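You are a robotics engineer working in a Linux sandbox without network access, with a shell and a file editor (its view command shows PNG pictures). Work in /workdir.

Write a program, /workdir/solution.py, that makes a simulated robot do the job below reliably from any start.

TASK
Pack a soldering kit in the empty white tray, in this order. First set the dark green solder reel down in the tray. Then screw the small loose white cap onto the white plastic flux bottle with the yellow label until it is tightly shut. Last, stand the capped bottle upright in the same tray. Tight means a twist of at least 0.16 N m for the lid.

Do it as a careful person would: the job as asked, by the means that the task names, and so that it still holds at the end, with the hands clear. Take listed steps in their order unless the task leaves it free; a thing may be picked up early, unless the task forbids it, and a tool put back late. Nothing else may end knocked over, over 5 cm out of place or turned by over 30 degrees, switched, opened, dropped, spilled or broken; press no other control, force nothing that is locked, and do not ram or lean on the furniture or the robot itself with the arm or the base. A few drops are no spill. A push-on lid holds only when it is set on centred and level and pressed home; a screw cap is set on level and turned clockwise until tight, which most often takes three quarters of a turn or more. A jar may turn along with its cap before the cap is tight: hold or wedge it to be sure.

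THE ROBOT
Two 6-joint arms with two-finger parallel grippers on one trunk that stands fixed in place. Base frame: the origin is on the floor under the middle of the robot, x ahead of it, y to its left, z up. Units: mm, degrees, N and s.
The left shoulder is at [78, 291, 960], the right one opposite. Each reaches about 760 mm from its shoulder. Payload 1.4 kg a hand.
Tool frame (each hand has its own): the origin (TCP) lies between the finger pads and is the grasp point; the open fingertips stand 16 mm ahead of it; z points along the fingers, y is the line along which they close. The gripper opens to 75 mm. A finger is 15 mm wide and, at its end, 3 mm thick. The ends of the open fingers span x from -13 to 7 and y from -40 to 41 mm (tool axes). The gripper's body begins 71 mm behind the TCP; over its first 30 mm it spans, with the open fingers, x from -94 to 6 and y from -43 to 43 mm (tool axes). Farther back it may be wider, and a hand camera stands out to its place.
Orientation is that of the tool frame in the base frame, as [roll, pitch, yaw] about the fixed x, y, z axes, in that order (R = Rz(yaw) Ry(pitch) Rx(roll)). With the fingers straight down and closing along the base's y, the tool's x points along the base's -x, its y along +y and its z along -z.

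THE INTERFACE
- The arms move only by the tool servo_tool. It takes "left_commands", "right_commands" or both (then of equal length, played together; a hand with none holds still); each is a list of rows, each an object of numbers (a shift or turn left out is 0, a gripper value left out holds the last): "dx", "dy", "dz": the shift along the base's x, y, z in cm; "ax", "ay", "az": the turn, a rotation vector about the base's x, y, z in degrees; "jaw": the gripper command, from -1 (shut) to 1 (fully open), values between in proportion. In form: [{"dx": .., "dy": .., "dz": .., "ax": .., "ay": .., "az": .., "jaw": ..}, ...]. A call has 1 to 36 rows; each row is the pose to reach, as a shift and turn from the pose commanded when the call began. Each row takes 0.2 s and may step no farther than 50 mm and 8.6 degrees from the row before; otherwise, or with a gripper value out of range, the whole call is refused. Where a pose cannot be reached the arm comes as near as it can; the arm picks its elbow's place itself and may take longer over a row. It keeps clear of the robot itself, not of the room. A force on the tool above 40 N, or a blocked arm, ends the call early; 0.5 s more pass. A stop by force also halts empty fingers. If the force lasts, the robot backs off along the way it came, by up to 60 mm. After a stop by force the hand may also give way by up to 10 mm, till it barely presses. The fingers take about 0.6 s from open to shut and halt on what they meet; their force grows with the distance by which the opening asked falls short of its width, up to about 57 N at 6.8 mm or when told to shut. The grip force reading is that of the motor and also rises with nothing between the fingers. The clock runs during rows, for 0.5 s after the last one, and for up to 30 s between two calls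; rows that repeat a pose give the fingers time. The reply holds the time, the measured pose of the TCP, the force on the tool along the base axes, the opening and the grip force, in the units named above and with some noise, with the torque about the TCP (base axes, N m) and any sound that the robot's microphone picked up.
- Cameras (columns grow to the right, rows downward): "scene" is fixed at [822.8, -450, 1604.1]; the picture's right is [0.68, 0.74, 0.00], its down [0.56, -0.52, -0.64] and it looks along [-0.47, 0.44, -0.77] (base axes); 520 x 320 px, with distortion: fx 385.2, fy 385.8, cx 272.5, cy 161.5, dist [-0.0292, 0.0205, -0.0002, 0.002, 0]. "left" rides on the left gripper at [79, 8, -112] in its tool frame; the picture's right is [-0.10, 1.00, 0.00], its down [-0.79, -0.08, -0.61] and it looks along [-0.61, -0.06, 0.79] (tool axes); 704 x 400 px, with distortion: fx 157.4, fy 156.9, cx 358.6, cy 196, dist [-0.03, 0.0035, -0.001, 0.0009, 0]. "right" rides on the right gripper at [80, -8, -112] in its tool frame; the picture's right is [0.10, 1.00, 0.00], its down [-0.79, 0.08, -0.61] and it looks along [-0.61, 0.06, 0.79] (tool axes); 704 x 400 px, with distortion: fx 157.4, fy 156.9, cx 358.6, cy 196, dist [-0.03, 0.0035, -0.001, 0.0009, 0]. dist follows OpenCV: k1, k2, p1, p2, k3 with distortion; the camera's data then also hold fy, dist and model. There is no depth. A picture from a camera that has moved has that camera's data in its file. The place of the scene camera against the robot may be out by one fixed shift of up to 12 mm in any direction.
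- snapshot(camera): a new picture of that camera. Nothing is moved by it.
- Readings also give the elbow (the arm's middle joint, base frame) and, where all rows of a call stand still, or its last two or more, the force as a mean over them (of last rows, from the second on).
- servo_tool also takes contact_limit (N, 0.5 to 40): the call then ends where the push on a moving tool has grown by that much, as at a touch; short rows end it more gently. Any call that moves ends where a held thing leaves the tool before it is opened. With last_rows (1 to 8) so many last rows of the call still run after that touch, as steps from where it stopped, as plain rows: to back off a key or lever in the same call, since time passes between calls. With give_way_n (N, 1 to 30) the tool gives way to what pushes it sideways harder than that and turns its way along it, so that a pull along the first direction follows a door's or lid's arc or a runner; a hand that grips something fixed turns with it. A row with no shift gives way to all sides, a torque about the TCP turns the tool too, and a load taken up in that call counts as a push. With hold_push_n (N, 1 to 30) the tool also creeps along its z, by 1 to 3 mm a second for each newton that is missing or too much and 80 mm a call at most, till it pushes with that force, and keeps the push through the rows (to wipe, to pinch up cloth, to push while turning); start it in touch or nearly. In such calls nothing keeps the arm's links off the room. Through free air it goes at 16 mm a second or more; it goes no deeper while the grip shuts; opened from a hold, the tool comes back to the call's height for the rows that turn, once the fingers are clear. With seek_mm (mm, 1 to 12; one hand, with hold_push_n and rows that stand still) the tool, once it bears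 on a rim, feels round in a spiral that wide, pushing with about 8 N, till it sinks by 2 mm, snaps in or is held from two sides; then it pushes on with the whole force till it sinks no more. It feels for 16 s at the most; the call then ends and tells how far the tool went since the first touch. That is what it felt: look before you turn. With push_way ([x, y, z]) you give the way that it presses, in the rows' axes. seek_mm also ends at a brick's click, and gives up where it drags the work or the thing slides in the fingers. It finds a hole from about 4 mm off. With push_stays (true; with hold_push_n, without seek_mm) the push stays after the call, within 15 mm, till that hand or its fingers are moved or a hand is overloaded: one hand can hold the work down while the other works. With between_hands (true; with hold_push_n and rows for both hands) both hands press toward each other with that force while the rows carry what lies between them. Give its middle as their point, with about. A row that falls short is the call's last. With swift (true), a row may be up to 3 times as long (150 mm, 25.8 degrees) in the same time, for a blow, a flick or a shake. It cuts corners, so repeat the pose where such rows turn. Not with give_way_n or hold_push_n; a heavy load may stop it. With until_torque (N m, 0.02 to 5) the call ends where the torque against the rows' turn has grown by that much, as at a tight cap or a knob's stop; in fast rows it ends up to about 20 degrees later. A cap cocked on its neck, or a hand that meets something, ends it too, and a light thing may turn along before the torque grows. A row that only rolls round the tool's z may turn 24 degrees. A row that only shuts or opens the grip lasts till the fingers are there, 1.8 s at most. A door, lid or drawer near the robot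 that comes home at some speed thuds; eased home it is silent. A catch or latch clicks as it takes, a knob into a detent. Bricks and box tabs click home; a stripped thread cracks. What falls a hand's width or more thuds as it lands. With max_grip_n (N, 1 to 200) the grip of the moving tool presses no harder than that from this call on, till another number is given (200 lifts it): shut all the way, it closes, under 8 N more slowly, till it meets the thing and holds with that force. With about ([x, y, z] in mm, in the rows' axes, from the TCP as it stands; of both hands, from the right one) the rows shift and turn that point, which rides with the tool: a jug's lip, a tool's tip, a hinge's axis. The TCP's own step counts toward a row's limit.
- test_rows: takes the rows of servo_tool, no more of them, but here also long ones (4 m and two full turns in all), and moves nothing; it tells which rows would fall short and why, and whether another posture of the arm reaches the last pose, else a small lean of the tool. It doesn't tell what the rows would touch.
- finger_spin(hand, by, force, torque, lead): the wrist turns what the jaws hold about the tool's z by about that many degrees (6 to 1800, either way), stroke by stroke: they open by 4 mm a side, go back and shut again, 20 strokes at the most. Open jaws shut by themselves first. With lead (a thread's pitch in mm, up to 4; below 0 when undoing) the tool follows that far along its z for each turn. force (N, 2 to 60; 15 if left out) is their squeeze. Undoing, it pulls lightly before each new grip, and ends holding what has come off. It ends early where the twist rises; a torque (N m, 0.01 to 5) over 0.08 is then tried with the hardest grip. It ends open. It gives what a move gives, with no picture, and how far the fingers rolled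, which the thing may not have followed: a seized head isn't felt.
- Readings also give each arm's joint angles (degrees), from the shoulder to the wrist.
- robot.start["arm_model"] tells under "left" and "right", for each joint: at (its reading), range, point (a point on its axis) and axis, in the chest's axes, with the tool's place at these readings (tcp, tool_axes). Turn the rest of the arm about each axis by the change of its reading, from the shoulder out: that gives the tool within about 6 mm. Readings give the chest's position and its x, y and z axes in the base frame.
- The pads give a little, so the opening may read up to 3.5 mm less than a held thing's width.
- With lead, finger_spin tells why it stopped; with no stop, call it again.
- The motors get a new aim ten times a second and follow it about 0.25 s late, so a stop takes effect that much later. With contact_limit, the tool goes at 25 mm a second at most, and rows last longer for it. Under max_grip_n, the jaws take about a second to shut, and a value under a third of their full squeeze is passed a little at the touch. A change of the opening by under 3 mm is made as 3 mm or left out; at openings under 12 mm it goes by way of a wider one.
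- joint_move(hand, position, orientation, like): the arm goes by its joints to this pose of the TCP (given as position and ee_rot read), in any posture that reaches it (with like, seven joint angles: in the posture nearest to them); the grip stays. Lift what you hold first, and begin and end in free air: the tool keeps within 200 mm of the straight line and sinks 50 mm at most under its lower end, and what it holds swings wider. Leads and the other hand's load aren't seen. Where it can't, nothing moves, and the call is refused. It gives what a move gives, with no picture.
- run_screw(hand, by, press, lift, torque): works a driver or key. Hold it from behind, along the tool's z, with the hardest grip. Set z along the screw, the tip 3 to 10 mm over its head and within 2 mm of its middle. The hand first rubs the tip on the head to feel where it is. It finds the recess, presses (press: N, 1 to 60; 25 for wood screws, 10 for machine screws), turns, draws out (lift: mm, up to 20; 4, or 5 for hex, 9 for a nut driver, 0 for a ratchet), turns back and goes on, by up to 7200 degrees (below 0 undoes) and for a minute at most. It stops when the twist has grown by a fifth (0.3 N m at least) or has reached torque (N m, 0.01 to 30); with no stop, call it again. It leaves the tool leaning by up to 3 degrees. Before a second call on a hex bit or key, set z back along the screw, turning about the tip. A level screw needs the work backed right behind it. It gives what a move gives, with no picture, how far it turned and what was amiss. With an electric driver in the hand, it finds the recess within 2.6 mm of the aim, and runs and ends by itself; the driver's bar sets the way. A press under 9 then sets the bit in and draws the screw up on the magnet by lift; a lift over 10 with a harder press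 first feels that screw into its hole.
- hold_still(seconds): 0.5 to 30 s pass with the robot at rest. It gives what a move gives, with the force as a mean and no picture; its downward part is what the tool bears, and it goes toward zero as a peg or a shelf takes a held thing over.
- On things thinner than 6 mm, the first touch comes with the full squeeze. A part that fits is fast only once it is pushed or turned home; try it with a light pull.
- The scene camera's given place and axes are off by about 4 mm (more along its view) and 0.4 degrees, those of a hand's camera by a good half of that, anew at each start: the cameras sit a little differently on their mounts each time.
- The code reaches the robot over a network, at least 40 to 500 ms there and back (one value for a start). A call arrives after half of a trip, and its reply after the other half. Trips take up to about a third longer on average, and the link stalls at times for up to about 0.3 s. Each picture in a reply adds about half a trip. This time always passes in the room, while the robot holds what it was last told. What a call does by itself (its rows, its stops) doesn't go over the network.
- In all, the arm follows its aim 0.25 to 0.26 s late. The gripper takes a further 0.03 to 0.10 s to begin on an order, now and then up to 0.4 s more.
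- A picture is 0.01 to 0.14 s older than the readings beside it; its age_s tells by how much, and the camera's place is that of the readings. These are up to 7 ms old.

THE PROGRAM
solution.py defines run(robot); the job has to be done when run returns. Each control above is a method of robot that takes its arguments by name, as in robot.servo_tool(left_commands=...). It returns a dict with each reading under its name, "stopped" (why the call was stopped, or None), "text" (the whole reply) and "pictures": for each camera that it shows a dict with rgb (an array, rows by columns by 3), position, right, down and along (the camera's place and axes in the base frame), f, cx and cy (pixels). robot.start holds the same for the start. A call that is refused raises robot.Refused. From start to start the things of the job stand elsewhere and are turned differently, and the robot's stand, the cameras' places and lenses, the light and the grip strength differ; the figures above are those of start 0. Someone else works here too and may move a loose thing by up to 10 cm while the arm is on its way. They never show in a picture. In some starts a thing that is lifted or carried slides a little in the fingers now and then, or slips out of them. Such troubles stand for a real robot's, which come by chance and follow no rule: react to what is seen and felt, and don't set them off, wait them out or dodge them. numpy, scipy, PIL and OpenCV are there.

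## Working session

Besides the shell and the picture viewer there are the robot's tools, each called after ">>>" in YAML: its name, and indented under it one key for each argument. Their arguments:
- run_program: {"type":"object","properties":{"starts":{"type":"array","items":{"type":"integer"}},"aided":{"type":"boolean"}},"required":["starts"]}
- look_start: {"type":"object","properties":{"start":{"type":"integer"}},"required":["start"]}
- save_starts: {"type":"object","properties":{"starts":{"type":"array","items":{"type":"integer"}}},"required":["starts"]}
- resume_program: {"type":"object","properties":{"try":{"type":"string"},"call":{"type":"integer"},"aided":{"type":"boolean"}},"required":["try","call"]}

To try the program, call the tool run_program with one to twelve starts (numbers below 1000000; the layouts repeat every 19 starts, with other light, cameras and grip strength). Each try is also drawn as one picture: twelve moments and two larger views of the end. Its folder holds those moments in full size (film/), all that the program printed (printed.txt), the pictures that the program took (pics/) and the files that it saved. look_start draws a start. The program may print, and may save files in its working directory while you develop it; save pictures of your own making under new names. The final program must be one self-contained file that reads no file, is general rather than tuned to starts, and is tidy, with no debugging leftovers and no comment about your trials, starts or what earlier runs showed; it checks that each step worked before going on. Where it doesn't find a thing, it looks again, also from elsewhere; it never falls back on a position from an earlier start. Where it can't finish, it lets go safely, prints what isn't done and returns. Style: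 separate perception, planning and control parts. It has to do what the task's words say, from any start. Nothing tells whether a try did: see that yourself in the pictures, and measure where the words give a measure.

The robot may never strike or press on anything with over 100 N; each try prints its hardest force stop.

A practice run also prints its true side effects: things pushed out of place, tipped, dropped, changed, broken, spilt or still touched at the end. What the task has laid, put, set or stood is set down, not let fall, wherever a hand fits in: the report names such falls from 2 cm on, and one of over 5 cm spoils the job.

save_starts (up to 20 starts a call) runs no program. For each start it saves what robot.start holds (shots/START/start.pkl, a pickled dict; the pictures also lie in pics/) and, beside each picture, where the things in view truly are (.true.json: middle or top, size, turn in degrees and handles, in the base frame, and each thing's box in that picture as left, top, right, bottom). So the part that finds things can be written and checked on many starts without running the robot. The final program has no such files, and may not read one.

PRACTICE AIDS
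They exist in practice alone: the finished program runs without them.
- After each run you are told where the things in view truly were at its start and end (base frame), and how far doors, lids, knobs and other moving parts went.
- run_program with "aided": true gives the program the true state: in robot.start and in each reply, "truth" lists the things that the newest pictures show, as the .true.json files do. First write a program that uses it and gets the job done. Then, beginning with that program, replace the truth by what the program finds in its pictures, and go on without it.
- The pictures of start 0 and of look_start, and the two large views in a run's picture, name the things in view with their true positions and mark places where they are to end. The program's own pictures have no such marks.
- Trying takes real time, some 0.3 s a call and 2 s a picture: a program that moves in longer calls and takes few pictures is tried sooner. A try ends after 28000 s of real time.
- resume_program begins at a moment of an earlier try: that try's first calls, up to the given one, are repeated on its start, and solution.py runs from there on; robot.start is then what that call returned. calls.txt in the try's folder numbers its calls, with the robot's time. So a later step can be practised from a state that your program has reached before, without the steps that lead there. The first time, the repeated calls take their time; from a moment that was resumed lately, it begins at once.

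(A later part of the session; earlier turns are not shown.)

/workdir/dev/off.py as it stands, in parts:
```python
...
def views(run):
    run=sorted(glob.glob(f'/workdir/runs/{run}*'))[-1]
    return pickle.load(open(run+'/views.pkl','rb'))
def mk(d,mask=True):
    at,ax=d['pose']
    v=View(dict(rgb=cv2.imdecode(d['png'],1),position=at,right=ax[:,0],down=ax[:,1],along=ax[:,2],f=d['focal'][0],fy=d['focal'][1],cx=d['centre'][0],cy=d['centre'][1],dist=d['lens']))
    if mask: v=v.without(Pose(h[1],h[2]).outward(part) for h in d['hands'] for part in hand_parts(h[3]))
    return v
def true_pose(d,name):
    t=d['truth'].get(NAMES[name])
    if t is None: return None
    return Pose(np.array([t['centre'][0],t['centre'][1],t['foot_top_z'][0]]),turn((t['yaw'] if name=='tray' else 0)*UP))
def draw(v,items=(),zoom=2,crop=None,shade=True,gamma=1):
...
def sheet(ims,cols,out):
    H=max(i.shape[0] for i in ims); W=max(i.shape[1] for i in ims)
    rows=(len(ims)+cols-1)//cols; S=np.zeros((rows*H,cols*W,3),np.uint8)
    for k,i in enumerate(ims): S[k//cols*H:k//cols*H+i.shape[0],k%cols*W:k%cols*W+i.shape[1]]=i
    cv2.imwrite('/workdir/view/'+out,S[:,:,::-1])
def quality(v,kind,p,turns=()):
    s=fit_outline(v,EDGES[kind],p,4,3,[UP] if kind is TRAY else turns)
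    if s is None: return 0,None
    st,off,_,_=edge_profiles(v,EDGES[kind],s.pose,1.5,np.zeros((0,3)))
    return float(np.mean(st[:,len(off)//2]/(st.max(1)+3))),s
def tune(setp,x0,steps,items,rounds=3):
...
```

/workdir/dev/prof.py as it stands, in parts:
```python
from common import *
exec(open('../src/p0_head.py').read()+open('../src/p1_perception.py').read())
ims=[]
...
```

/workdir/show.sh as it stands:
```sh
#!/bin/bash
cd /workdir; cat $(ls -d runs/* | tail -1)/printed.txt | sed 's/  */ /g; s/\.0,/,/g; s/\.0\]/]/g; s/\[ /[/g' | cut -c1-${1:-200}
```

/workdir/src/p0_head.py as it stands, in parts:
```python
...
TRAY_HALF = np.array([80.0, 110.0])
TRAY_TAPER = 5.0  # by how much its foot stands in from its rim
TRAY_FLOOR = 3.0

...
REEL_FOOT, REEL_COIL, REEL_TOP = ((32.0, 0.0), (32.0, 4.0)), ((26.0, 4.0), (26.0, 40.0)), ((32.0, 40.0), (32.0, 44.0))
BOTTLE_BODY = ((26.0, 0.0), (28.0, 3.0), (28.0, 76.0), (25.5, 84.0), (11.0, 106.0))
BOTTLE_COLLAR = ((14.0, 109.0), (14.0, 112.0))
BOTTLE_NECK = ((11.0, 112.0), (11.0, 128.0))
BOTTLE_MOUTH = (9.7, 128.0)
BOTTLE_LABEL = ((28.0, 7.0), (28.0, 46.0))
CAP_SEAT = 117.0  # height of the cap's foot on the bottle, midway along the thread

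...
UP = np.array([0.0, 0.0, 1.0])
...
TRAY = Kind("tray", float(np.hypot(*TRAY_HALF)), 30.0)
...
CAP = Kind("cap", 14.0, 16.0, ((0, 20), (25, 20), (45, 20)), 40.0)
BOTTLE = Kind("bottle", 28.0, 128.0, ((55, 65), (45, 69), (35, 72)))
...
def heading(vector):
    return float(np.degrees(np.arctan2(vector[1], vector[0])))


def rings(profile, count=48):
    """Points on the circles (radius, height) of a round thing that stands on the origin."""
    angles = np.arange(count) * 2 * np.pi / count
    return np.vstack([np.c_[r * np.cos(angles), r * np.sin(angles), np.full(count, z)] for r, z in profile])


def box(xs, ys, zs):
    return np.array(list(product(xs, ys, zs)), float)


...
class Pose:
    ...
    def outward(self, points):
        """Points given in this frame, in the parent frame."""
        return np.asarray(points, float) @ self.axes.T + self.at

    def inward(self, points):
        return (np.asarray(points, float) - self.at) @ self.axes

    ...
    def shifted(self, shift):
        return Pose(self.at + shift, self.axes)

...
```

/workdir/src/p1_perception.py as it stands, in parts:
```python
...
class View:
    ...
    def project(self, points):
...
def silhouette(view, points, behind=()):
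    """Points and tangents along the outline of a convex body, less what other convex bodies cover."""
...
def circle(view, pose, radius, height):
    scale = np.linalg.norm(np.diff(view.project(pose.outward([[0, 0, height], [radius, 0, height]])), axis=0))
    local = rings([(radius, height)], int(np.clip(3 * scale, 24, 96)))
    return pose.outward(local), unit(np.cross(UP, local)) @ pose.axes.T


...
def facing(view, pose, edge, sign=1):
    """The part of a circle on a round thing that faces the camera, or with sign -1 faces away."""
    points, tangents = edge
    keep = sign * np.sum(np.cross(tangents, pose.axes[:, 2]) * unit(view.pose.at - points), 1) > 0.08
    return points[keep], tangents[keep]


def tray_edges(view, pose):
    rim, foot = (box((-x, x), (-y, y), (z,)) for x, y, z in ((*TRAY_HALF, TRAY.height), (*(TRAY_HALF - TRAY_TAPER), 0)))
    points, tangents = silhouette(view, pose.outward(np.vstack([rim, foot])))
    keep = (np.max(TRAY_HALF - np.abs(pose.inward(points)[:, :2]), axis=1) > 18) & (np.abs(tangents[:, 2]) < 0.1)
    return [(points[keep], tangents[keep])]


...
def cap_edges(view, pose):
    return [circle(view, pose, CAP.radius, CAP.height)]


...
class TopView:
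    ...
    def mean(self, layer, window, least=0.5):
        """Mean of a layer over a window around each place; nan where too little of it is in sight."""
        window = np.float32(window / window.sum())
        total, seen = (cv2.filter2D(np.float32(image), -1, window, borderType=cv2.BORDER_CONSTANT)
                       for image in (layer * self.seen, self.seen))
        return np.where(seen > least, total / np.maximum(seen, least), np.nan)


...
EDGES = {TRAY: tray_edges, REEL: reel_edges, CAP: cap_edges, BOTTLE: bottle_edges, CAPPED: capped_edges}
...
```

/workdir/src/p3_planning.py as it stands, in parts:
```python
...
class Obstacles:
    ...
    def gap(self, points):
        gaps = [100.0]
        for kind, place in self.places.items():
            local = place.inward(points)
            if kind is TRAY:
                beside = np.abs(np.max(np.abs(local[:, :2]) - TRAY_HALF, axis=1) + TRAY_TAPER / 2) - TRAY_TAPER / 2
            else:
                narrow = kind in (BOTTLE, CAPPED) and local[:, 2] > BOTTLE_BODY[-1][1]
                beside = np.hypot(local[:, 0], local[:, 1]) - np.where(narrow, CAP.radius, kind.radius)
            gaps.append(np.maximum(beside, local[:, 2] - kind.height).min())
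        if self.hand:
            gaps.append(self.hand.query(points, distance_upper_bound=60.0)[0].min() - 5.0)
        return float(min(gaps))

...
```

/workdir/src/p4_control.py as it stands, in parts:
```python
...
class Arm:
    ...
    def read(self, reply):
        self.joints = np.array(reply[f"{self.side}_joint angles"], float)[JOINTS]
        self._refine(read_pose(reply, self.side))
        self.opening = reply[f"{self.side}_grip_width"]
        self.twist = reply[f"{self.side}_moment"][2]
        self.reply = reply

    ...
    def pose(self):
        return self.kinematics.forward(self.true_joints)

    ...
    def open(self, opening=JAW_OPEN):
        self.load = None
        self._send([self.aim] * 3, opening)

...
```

```bash
cd /workdir && ./show.sh 220 | head -90
```

```text
 0.0 survey [None]
 0.0 look 1 scene tray[6.9 13.3 0. ] bottle[9.7 10.5 0. ] reel[7.1 10.2 0. ] cap[10.4 10.3 0. ] 
 0.0 look 2 left tray[11.9 -1.4 0. ] bottle[-0.1 -0.4 0. ] reel[1. -1.4 0. ] 
 0.0 look 3 right tray[14. -0. 0.] bottle[6.9 -1.4 0. ] cap[5.6 -5.6 0. ] 
 0.0 travel left [400. 200. 970.] [None]
 4.7 look 4 left tray[-4.4 5.2 0. ] bottle[-1.6 -0.1 0. ] reel[-0.3 0.2 0. ] cap[-1.2 -0.7 0. ] 
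 4.7 travel left [350. 350. 960.] [2]
 8.0 look 5 left cap[-2.1 0.7 0. ] 
 8.0 travel left [270. 380. 1000.] [4]
 10.5 look 6 left tray[-5.3 -1.9 0. ] bottle[0.2 -3.2 0. ] reel[1.1 -5.2 0. ] cap[0.2 -2.2 0. ] 
 10.5 travel right [400. -200. 970.] [6]
 14.7 look 7 right tray[7.7 -5.4 0. ] bottle[10.7 -1.7 0. ] reel[14. 1.2 0. ] cap[10.5 -1.9 0. ] 
 14.7 travel right [350. -350. 960.] [8]
 18.2 look 8 right tray[5.1 -2.9 0. ] reel[9.2 2.3 0. ] 
 18.2 travel right [270. -380. 1000.] [10]
 20.4 look 9 right tray[14.4 -1.5 0. ] bottle[7.1 1.3 0. ] cap[6.7 -1. 0. ] 
 20.4 pack reel [12]
 20.4 transfer reel [12]
 20.4 take reel [12]
 21.9 travel right [492.2 -220.7 824. ] [13]
 26.1 look 10 right tray[12. 3.3 0. ] bottle[12.6 5. 0. ] reel[12.5 4.1 0. ] 
 28.1 look 11 right tray[11.4 2.6 0. ] bottle[12.1 13.8 0. ] reel[12.6 2.4 0. ] 
 32.9 look 12 right tray[13.9 -3.8 0. ] bottle[11.7 10.6 0. ] reel[16.7 2.1 0. ] 
 34.1 close_on reel [25]
 35.5 width 61.2 sag [-0.1 0. -0.3 0.2 -0.2 -0. ]
 35.5 leave right [26]
 36.6 * call 27 solder reel [470, -223, 775] tilt 3 yaw 173.0
 37.8 * call 28 solder reel [477, -223, 782] tilt 1 yaw 173.0
 38.6 look 13 right tray[26.6 1. 0. ] bottle[16.8 7.4 0. ] reel[39.1 10.7 -0.9] | load [3.1 -1.2 37.3] tilt 47.4 sag [-0.1 -0.9 -0.7 -1.3 -0.3 -0. ]
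 40.3 * call 31 solder reel [478, -223, 820] tilt 1 yaw 173.0
 42.9 * call 32 solder reel [550, -103, 817] tilt 2 yaw -175.0
 42.9 look 14 right tray[10.4 1. 0. ] | load [3.1 -1.2 37.3] tilt 47.4 sag [-0.1 -0.9 -0.8 -1.3 -0.3 -0. ]
 44.4 * call 34 solder reel [549, -103, 792] tilt 1 yaw -175.0
 46.1 * call 36 solder reel [532, -101, 792] tilt 2 yaw -174.0
 46.1 look 15 right tray[15. 2.2 0. ] | load [3.1 -1.2 37.3] tilt 47.4 sag [0. -1.1 -0.5 -2. -0.3 -0. ]
 47.5 * call 38 solder reel [537, -98, 788] tilt 2 yaw -174.0
 49.0 look 16 right reel[25.2 9.9 1.9] | load [12.4 0.6 26.5] tilt 47.9 sag [0. -1. -0.7 -2.4 -0.3 0.1]
 49.0 set_down right [574.4 -79.8 753. ] 43.17569383349392 [-0.1 0. -0.3 0.2 -0.2 -0. ] [41]
 51.7 * call 42 solder reel [552, -90, 778] tilt 3 yaw -174.0
 53.9 let_go right [44]
 56.4 look 17 right tray[10.7 -0.7 0. ] bottle[13. 4.8 0. ] reel[15.2 3.1 -1. ] 
 56.4 cap_bottle [47]
 56.4 make_capping_room bottle [47]
 56.4 take_cap [47]
 56.4 take cap [47]
 56.4 travel right [270. -380. 1000.] [47]
 62.7 travel left [438.7 269. 796. ] [49]
 66.3 look 18 left tray[-2.7 -2.8 0. ] cap[-0.4 -2.4 0. ] 
 68.2 look 19 left tray[-3.3 -4.4 0. ] bottle[-1.3 -1.2 0. ] cap[-0.2 -2.7 0. ] 
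 72.8 look 20 left tray[-1.7 -4. 0. ] bottle[0.2 -1. 0. ] reel[27.9 -10.1 -1. ] cap[-0. -1.2 0. ] 
 73.7 close_on cap [61]
 75.5 width 26.6 sag [0. -0.2 0.2 -0. -0.1 0. ]
 75.5 seat_cap [62]
 76.7 * call 63 lid [432, 268, 778] tilt 0 yaw -89.0
 76.7 look 21 left tray[-3. -1.5 0. ] bottle[-1.7 0.6 0. ] reel[28. -2.1 -1. ] cap[0.1 -1.8 -2.4] | load [0.2 -1.9 22.8] tilt -0.1 sag [0. -0.2 0.2 -0. -0.1 0. ]
 76.7 travel left [419.9 122.9 920.8] [64]
 81.6 * call 65 lid [420, 125, 908] tilt 1 yaw -26.0
 81.6 look 22 left tray[-2.5 0.2 0. ] bottle[0.2 -3.3 0. ] reel[2.5 -4.5 -1. ] cap[1.9 -1.4 -3.9] | load [-2. -2. 24.5] tilt -1.3 sag [0. -0.2 0.2 -0. -0.1 0. ]
 82.7 * call 67 lid [420, 120, 900] tilt 2 yaw -26.0
 82.7 look 23 left tray[-2.4 1.2 0. ] bottle[0.3 -2.7 0. ] reel[2.2 -3.6 -1. ] cap[2.4 -0.6 -4.9] | load [-2.7 -2.1 25.2] tilt -2.1 sag [0.1 0. 0.2 -0. -0.1 0. ]
 83.7 * call 69 lid [418, 119, 893] tilt 2 yaw -26.0
 88.9 * call 74 lid [419, 118, 886] tilt 3 yaw -26.0
 90.4 cap [-0.3 0.6 5.4] az 59 rel 5.0 [-4. -2. 72.] Mz -0.03 -0.03
 93.0 * call 77 lid [419, 119, 903] tilt 3 yaw -26.0
 93.0 travel left [420.5 117.8 923.3] [77]
 93.8 * call 78 lid [420, 118, 911] tilt 3 yaw -26.0
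 93.8 look 24 left tray[-3.9 1.7 0. ] bottle[0.3 -2.7 0. ] reel[1.7 -3.4 -1. ] cap[2.6 0.1 -4.1] | load [-3. -2.2 25.5] tilt -2.3 sag [-0.1 0. -0. 0. -0.1 -0. ]
 94.8 * call 80 lid [417, 120, 895] tilt 3 yaw -26.0
 96.3 * call 82 lid [421, 118, 903] tilt 3 yaw -26.0
 97.8 look 25 left tray[-1.5 2.3 0. ] bottle[1.4 -1.9 0. ] reel[2.9 -2.7 -1. ] cap[3.6 0.6 -4.4] | load [-3.2 -2.1 25.8] tilt -2.5 sag [-0.1 0. -0.4 0.2 -0.2 -0. ]
 98.9 * call 86 lid [420, 118, 895] tilt 3 yaw -26.0
 104.1 * call 91 lid [420, 119, 887] tilt 3 yaw -26.0
 105.7 cap [0.2 0. 4.6] az 58 rel 5.0 [-2. -2. 72.] Mz 0.0 -0.03
 105.7 screw [424.4 119.1 750. ] [92]
 107.1 cap [-0.2 0.9 3.8] az 58 rel 5.0 [-2. -2. 72.] Mz -0.01 0.0
 112.7 * call 94 lid [428, 134, 887] tilt 4 yaw -146.0
 112.7 cap [2.4 8.1 5.4] az -61 rel 256.0 [2. 15. 73.] Mz 0.06 -0.03
 114.0 release_cap [95]
 115.8 * call 96 lid [424, 206, 758] tilt 180 yaw 144.0
 115.8 ! call 96 ['heard: thud']
 115.8 grip_cap 59.71750626979143 [96]
 117.0 travel left [427.4 126.5 913. ] [97]
 122.3 look 26 left tray[0.8 2.2 0. ] capped bottle[1.7 -1.4 0. ] reel[3.1 -2.9 -1. ] 
 123.7 look 27 left tray[-3.8 1.2 0. ] capped bottle[0.2 -3.4 0. ] reel[2.2 -4.6 -1. ] 
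 125.6 close_on cap [103]
While trying to screw the cap tightly onto the bottle: the left hand has missed the cap.
 127.9 recover [104]
 132.6 travel left [270. 380. 1000.] [108]
 137.2 look 28 scene tray[6.7 12. 0. ] capped bottle[9.5 9.7 0. ] reel[9. 9.5 -1. ] 
 137.2 cap_bottle [110]
```

```bash
cd /workdir && cat > /tmp/a.py <<'EOF'
exec(open('/workdir/dev/off.py').read())
V=views('015')
ims=[]
for k,name,z,r in ((19,'cap',8,30),(20,'cap',8,30),(21,'cap',8,30),(23,'bottle',110,55),(26,'bottle',100,55),(27,'bottle',100,55),(13,'reel',22,60),(14,'reel',22,60)):
    d=V[k]; v=mk(d); p=true_pose(d,name); c=v.project(p.at+z*UP); 
    h=v.focal[0]*r/v.pose.inward(p.at+z*UP)[2]
    im=draw(v,[],200/h,(c,h),gamma=1); cv2.putText(im,f'{k}',(5,20),0,0.6,(255,255,0),1); ims.append(im)
sheet(ims,4,'a.png')
EOF
python3 /tmp/a.py
```

```text
(no output)
```

View /workdir/view/a.png

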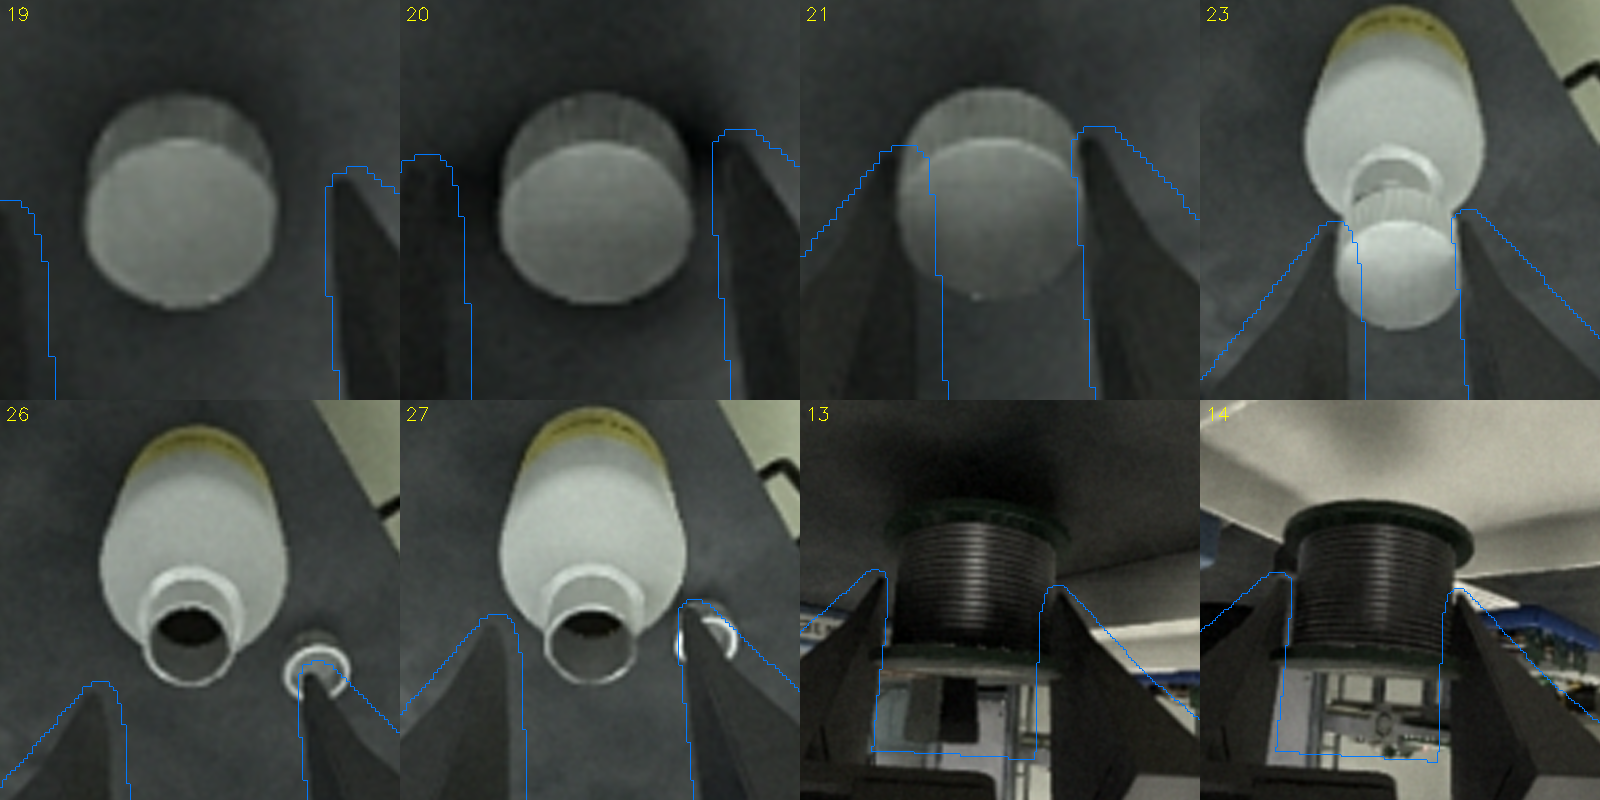

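```bash
cd /workdir && python3 - <<'EOF'
p='src/p0_head.py'; s=open(p).read()
s=s.replace('''BOTTLE_BODY = (''','''CAP_SHAPE = ((14.0, 0.0), (14.0, 15.0), (13.5, 16.0))
BOTTLE_BODY = (''',1)
open(p,'w').write(s)
p='src/p1_perception.py'; s=open(p).read()
s=s.replace('''    return [circle(view, pose, CAP.radius, CAP.height)]
''','''    return [silhouette(view, pose.outward(rings(CAP_SHAPE))), facing(view, pose, circle(view, pose, *CAP_SHAPE[1]))]
''')
open(p,'w').write(s)
EOF
cat > /tmp/a.py <<'EOF'
exec(open('/workdir/dev/off.py').read())
V=views('015')
items=[(mk(V[k]),CAP,true_pose(V[k],'cap').shifted([0,-2,0])) for k in (18,19,20)]
def setp(x):
    global CAP_SHAPE
    CAP_SHAPE=((x[0],0),(14,x[1]),(x[2],16))
tune(setp,[14,15,13.5],[.3,.5,.5],items)
ims=[]
def show(items,z,r):
  for v,k,p in items:
    q,s=quality(v,k,p); print(round(q,2),round(s.support,2),s.pose.at-p.at, np.sqrt(np.diag(s.spread)))
    c=v.project(p.at+z*UP);h=v.focal[0]*r/v.pose.inward(p.at+z*UP)[2]
    ims.append(draw(v,[(k,s.pose,(255,0,0))],200/h,(c,h),gamma=.8,shade=False))
show(items[1:],8,25)
items=[(mk(V[k]),BOTTLE,true_pose(V[k],'bottle')) for k in (4,26,27,29,30,19,21,17,10,12)]
def setp(x):
    global BOTTLE_BODY,BOTTLE_COLLAR,BOTTLE_NECK,BOTTLE_MOUTH,BOTTLE_LABEL
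    BOTTLE_BODY=((x[0],0),(28,x[1]),(28,x[2]),(x[3],x[4]),(x[5],x[6]))
    BOTTLE_COLLAR=((x[7],x[8]),(x[7],x[9])); BOTTLE_NECK=((x[10],x[9]),(x[10],128)); BOTTLE_MOUTH=(x[11],128); BOTTLE_LABEL=((28,x[12]),(28,x[13]))
tune(setp,[26,3,76,25.5,84,11,106,14,109,112,11,9.7,7,46],[1,1,1.5,.7,1.5,.7,1.5,.7,1,1,.4,.4,1,1],items)
show([items[k] for k in (0,1,2,5,7,9)],70,75)
sheet(ims,4,'a.png')
EOF
time python3 /tmp/a.py
```

```text
start [14.  15.  13.5] 0.9027
0 [14.3 15.  13.5] 0.9064
1 [14.12 15.   13.5 ] 0.9073
2 [14.12 15.   13.32] 0.9075
0.89 0.98 [ 0.28 -1.01 -0.34] [0.82 0.27 1.55]
0.89 0.97 [ 0.44  1.22 -0.51] [0.75 0.24 1.23]
start [ 26.    3.   76.   25.5  84.   11.  106.   14.  109.  112.   11.    9.7   7.   46. ] 0.6717
0 [ 27.    6.   79.   26.9  84.   12.4 106.   14.  109.  112.   11.    9.7   8.   48. ] 0.7319
1 [ 25.8    5.4   79.    26.9   84.    12.4  106.    14.42 108.4  112.    11.     9.7    9.8   48.6 ] 0.7485
2 [ 25.08   5.4   78.46  26.9   84.    12.4  106.    14.42 108.4  112.36  11.     9.7    9.8   48.96] 0.7668
0.85 0.85 [-2.09  0.75 -0.99] [0.75 0.55 1.12]
0.89 0.96 [ 1.48 -1.85  1.54] [0.37 0.41 1.31]
0.89 0.93 [ 0.12 -3.84  0.67] [0.33 0.39 1.06]
0.82 0.92 [-1.18 -2.07  1.97] [0.21 0.48 0.13]
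0.45 0.29 [ 6.27  4.84 -1.83] [0.35 1.15 0.26]
0.68 0.7 [10.07  3.03 -0.14] [0.39 2.43 0.33]
real	0m31.393s
user	0m45.125s
sys	0m0.264s
```

View /workdir/view/a.png

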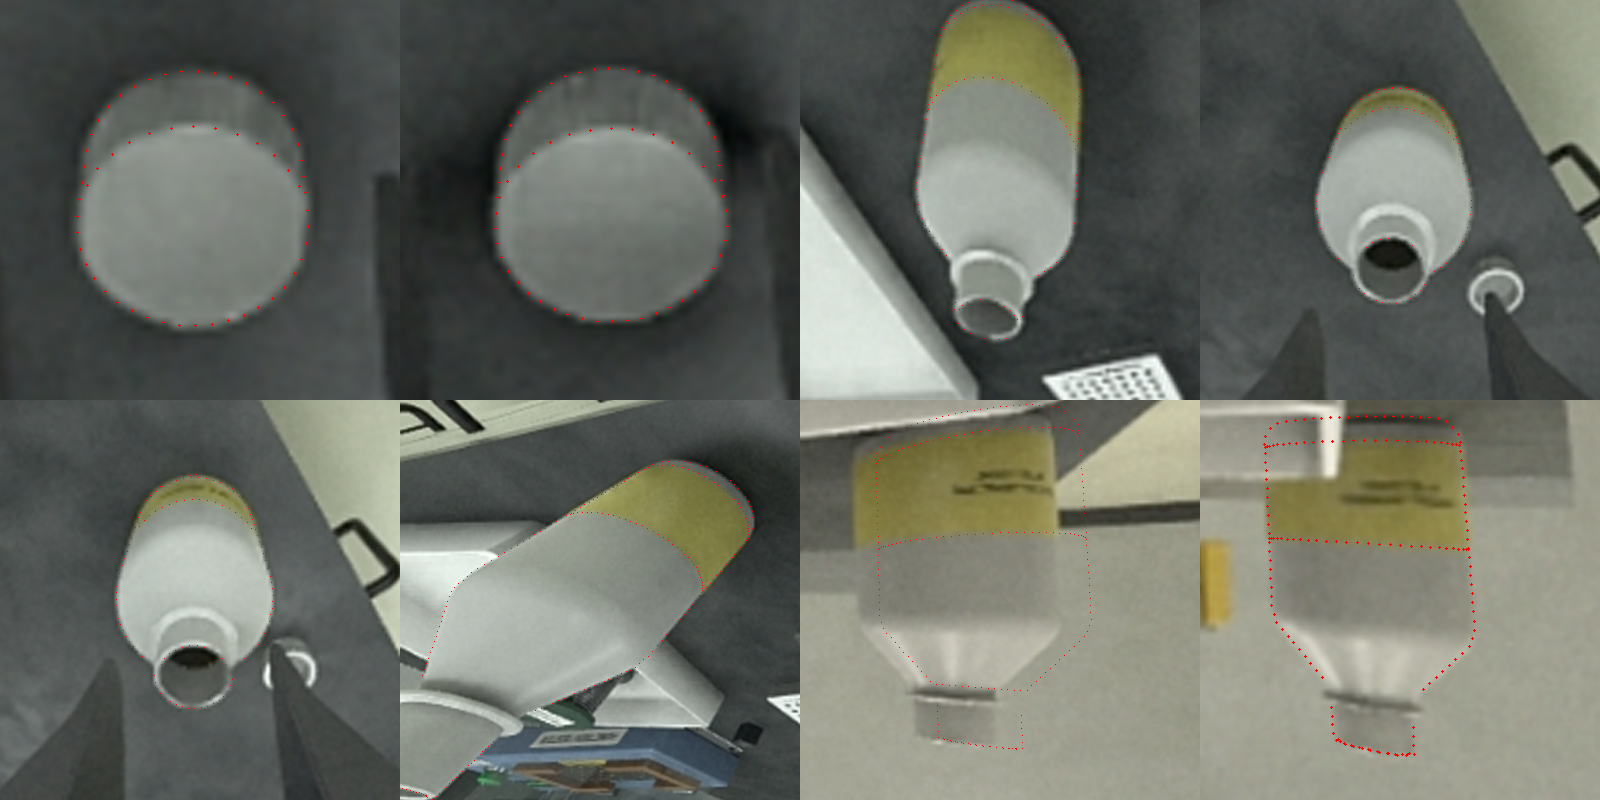

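```bash
cd /workdir && python3 - <<'EOF'
p='src/p0_head.py'; s=open(p).read()
a=s.index('CAP_SHAPE ='); b=s.index('CAP_SEAT =')
s=s[:a]+'''CAP_SHAPE = ((14.0, 0.0), (14.0, 15.0), (13.4, 16.0))
BOTTLE_BODY = ((25.0, 0.0), (28.0, 5.0), (28.0, 78.5), (26.9, 84.0), (12.4, 106.0))
BOTTLE_COLLAR = ((14.4, 108.4), (14.4, 112.2))
BOTTLE_NECK = ((11.0, 112.2), (11.0, 128.0))
BOTTLE_MOUTH = (9.7, 128.0)
BOTTLE_LABEL = ((28.0, 9.8), (28.0, 49.0))
'''+s[b:]
open(p,'w').write(s)
EOF
cat > /tmp/a.py <<'EOF'
exec(open('/workdir/dev/off.py').read())
V=views('015')
ims=[]
for k in (4,7,10,14,17,22):
    d=V[k]; v=mk(d); p=true_pose(d,'tray').shifted([12*(d['cam']=='right'),0,0]); q,s=quality(v,TRAY,p); print(k,round(q,2),s.support,s.visible,s.pose.at-p.at,heading(s.pose.axes[:,0]))
    c=v.project(p.at+15*UP); h=min(170,v.focal[0]*150/v.pose.inward(p.at)[2])
    im=draw(v,[(TRAY,s.pose,(255,0,0))],260/h,(c,h),gamma=1); cv2.putText(im,f'{k}',(5,20),0,0.6,(255,255,0),1); ims.append(im)
sheet(ims,3,'a.png')
EOF
python3 /tmp/a.py
```

```text
4 0.94 1.0 1.0 [-4.37  5.15 -0.15] 81.50540327187495
7 0.91 1.0 1.0 [-4.89 -5.91  2.63] 81.42370063213433
10 0.75 0.8035714285714286 0.9333333333333333 [ 0.11  3.48 -1.83] 81.36653506106565
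14 0.85 0.9333333333333333 0.6 [-1.27  1.09 -0.76] 81.47683100166854
17 0.92 1.0 0.4533333333333333 [-0.88 -0.66 -0.35] 81.66631767949639
22 0.96 1.0 0.6144578313253012 [-3.33  0.65  3.41] 81.41526251367345
```

View /workdir/view/a.png

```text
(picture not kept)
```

```bash
cd /workdir && python3 - <<'EOF'
def sub(p,a,b,n=1):
    s=open(p).read(); assert a in s,(p,a); open(p,'w').write(s.replace(a,b,n))
sub('src/p0_head.py','''TRAY_TAPER = 5.0  # by how much its foot stands in from its rim
TRAY_FLOOR = 3.0''','''TRAY_WALL = TRAY_FLOOR = 4.0''')
sub('src/p1_perception.py','''    rim, foot = (box((-x, x), (-y, y), (z,)) for x, y, z in ((*TRAY_HALF, TRAY.height), (*(TRAY_HALF - TRAY_TAPER), 0)))
    points, tangents = silhouette(view, pose.outward(np.vstack([rim, foot])))
''','''    points, tangents = silhouette(view, pose.outward(box(*np.outer(TRAY_HALF, (-1, 1)), (0.0, TRAY.height))))
''')
sub('src/p3_planning.py','TRAY_TAPER / 2) - TRAY_TAPER / 2','TRAY_WALL / 2) - TRAY_WALL / 2')
EOF
cat > /tmp/a.py <<'EOF'
exec(open('/workdir/dev/off.py').read())
V=views('015')
for k in (1,2,3,4,6,7,8,9,10,11,12,13,14,17,18,19,22,23):
    d=V[k]; v=mk(d); p=true_pose(d,'tray').shifted([12*(d['cam']=='right'),0,0]); q,s=quality(v,TRAY,p)
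    if s: print(k,d['cam'],round(q,2),round(s.support,2),round(s.visible,2),s.pose.at-p.at,round(heading(s.pose.axes[:,0]),1),np.sqrt(np.diag(s.spread)))
EOF
python3 /tmp/a.py
```

```text
1 scene 0.77 0.73 1.0 [ 0.68 13.14 -2.07] 81.5 [1.28 2.17 4.72]
2 left 0.93 1.0 0.48 [ 1.53  0.33 -0.  ] 81.6 [ 49.24  91.77 107.96]
3 right 0.88 0.94 0.73 [ 9.44  5.54 -2.3 ] 81.6 [2.06 3.65 2.81]
4 left 0.94 1.0 1.0 [ 3.18 -4.82 -6.19] 81.5 [0.87 1.5  1.32]
6 left 0.86 0.9 0.9 [ 0.77 -8.84 -2.18] 81.3 [1.89 3.48 2.37]
7 right 0.93 1.0 1.0 [ 3.99  0.04 -3.71] 81.4 [0.78 0.76 1.19]
8 right 0.88 0.96 0.63 [-1.76  4.8  -3.65] 80.9 [4.9  3.48 3.95]
9 right 0.91 0.98 0.49 [ 9.53  2.26 -2.78] 81.7 [2.36 3.84 3.34]
10 right 0.72 0.74 0.93 [ 4.97  9.86 -3.15] 81.2 [0.53 1.27 0.56]
11 right 0.72 0.79 0.93 [ 3.51 10.08 -2.07] 82.5 [0.57 1.25 0.58]
12 right 0.68 0.67 0.82 [-1.54  2.45  0.01] 80.9 [0.64 1.78 0.47]
13 right 0.68 0.76 0.88 [ 8.42  9.85 -1.74] 83.3 [0.8  1.67 0.56]
14 right 0.91 0.98 0.7 [ 3.04  4.93 -2.25] 81.6 [0.5  3.03 0.6 ]
17 right 0.97 1.0 0.62 [ 2.81  2.63 -1.75] 81.7 [0.38 2.07 0.45]
18 left 0.68 0.67 1.0 [  2.55 -13.48  -3.01] 81.1 [0.44 1.96 0.74]
19 left 0.66 0.65 1.0 [  2.01 -13.31  -1.15] 80.9 [0.47 2.06 0.7 ]
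22 left 0.79 0.83 0.58 [ 5.84 -6.74 -5.77] 80.6 [0.37 0.43 0.53]
23 left 0.95 1.0 0.62 [ 1.48 -3.4  -2.91] 81.6 [0.37 0.39 0.51]
```

```bash
cd /workdir && cat > /tmp/a.py <<'EOF'
exec(open('/workdir/dev/off.py').read())
V=views('015')
its=[(mk(V[k]),true_pose(V[k],'tray').shifted([12*(V[k]['cam']=='right'),0,0] if V[k]['cam']=='right' else [0,-2,0])) for k in (4,6,7,8,10,11,14,17,18,19,22,23)]
for ri,fi,h in ((0,5,30),(0,3,30),(0,2,30),(1,3,30),(1,2,30),(1,1,30),(2,2,30),(0,3,29),(1,3,29),(0.5,2.5,29.5)):
    def te(view,pose):
        rim,foot=box(*np.outer(TRAY_HALF-ri,(-1,1)),(h,)),box(*np.outer(TRAY_HALF-fi,(-1,1)),(0,))
        points, tangents = silhouette(view, pose.outward(np.vstack([rim, foot])))
        keep = (np.max(TRAY_HALF - np.abs(pose.inward(points)[:, :2]), axis=1) > 18) & (np.abs(tangents[:, 2]) < 0.1)
        return [(points[keep], tangents[keep])]
    EDGES[TRAY]=te
    R=[(quality(v,TRAY,p),p) for v,p in its]
    E=np.array([s.pose.at-p.at for (q,s),p in R])
    print(ri,fi,h,round(np.mean([q for (q,s),p in R]),3),'rms',np.sqrt((E**2).mean(0)),'z',E[:,2].mean().round(2))
EOF
python3 /tmp/a.py
```

```text
0 5 30 0.844 rms [4.01 3.65 1.99] z 0.77
0 3 30 0.846 rms [2.13 3.69 1.51] z -0.55
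0 2 30 0.844 rms [1.57 4.49 1.79] z -1.32
1 3 30 0.843 rms [2.59 3.53 1.92] z -0.25
1 2 30 0.842 rms [3.52 5.02 2.17] z -1.13
1 1 30 0.808 rms [4.19 5.21 2.66] z -1.96
2 2 30 0.833 rms [3.44 4.6  1.98] z -0.47
0 3 29 0.851 rms [2.6  2.71 1.71] z 0.91
1 3 29 0.851 rms [2.95 2.7  2.44] z 1.75
0.5 2.5 29.5 0.847 rms [2.79 3.88 1.51] z 0.08
```

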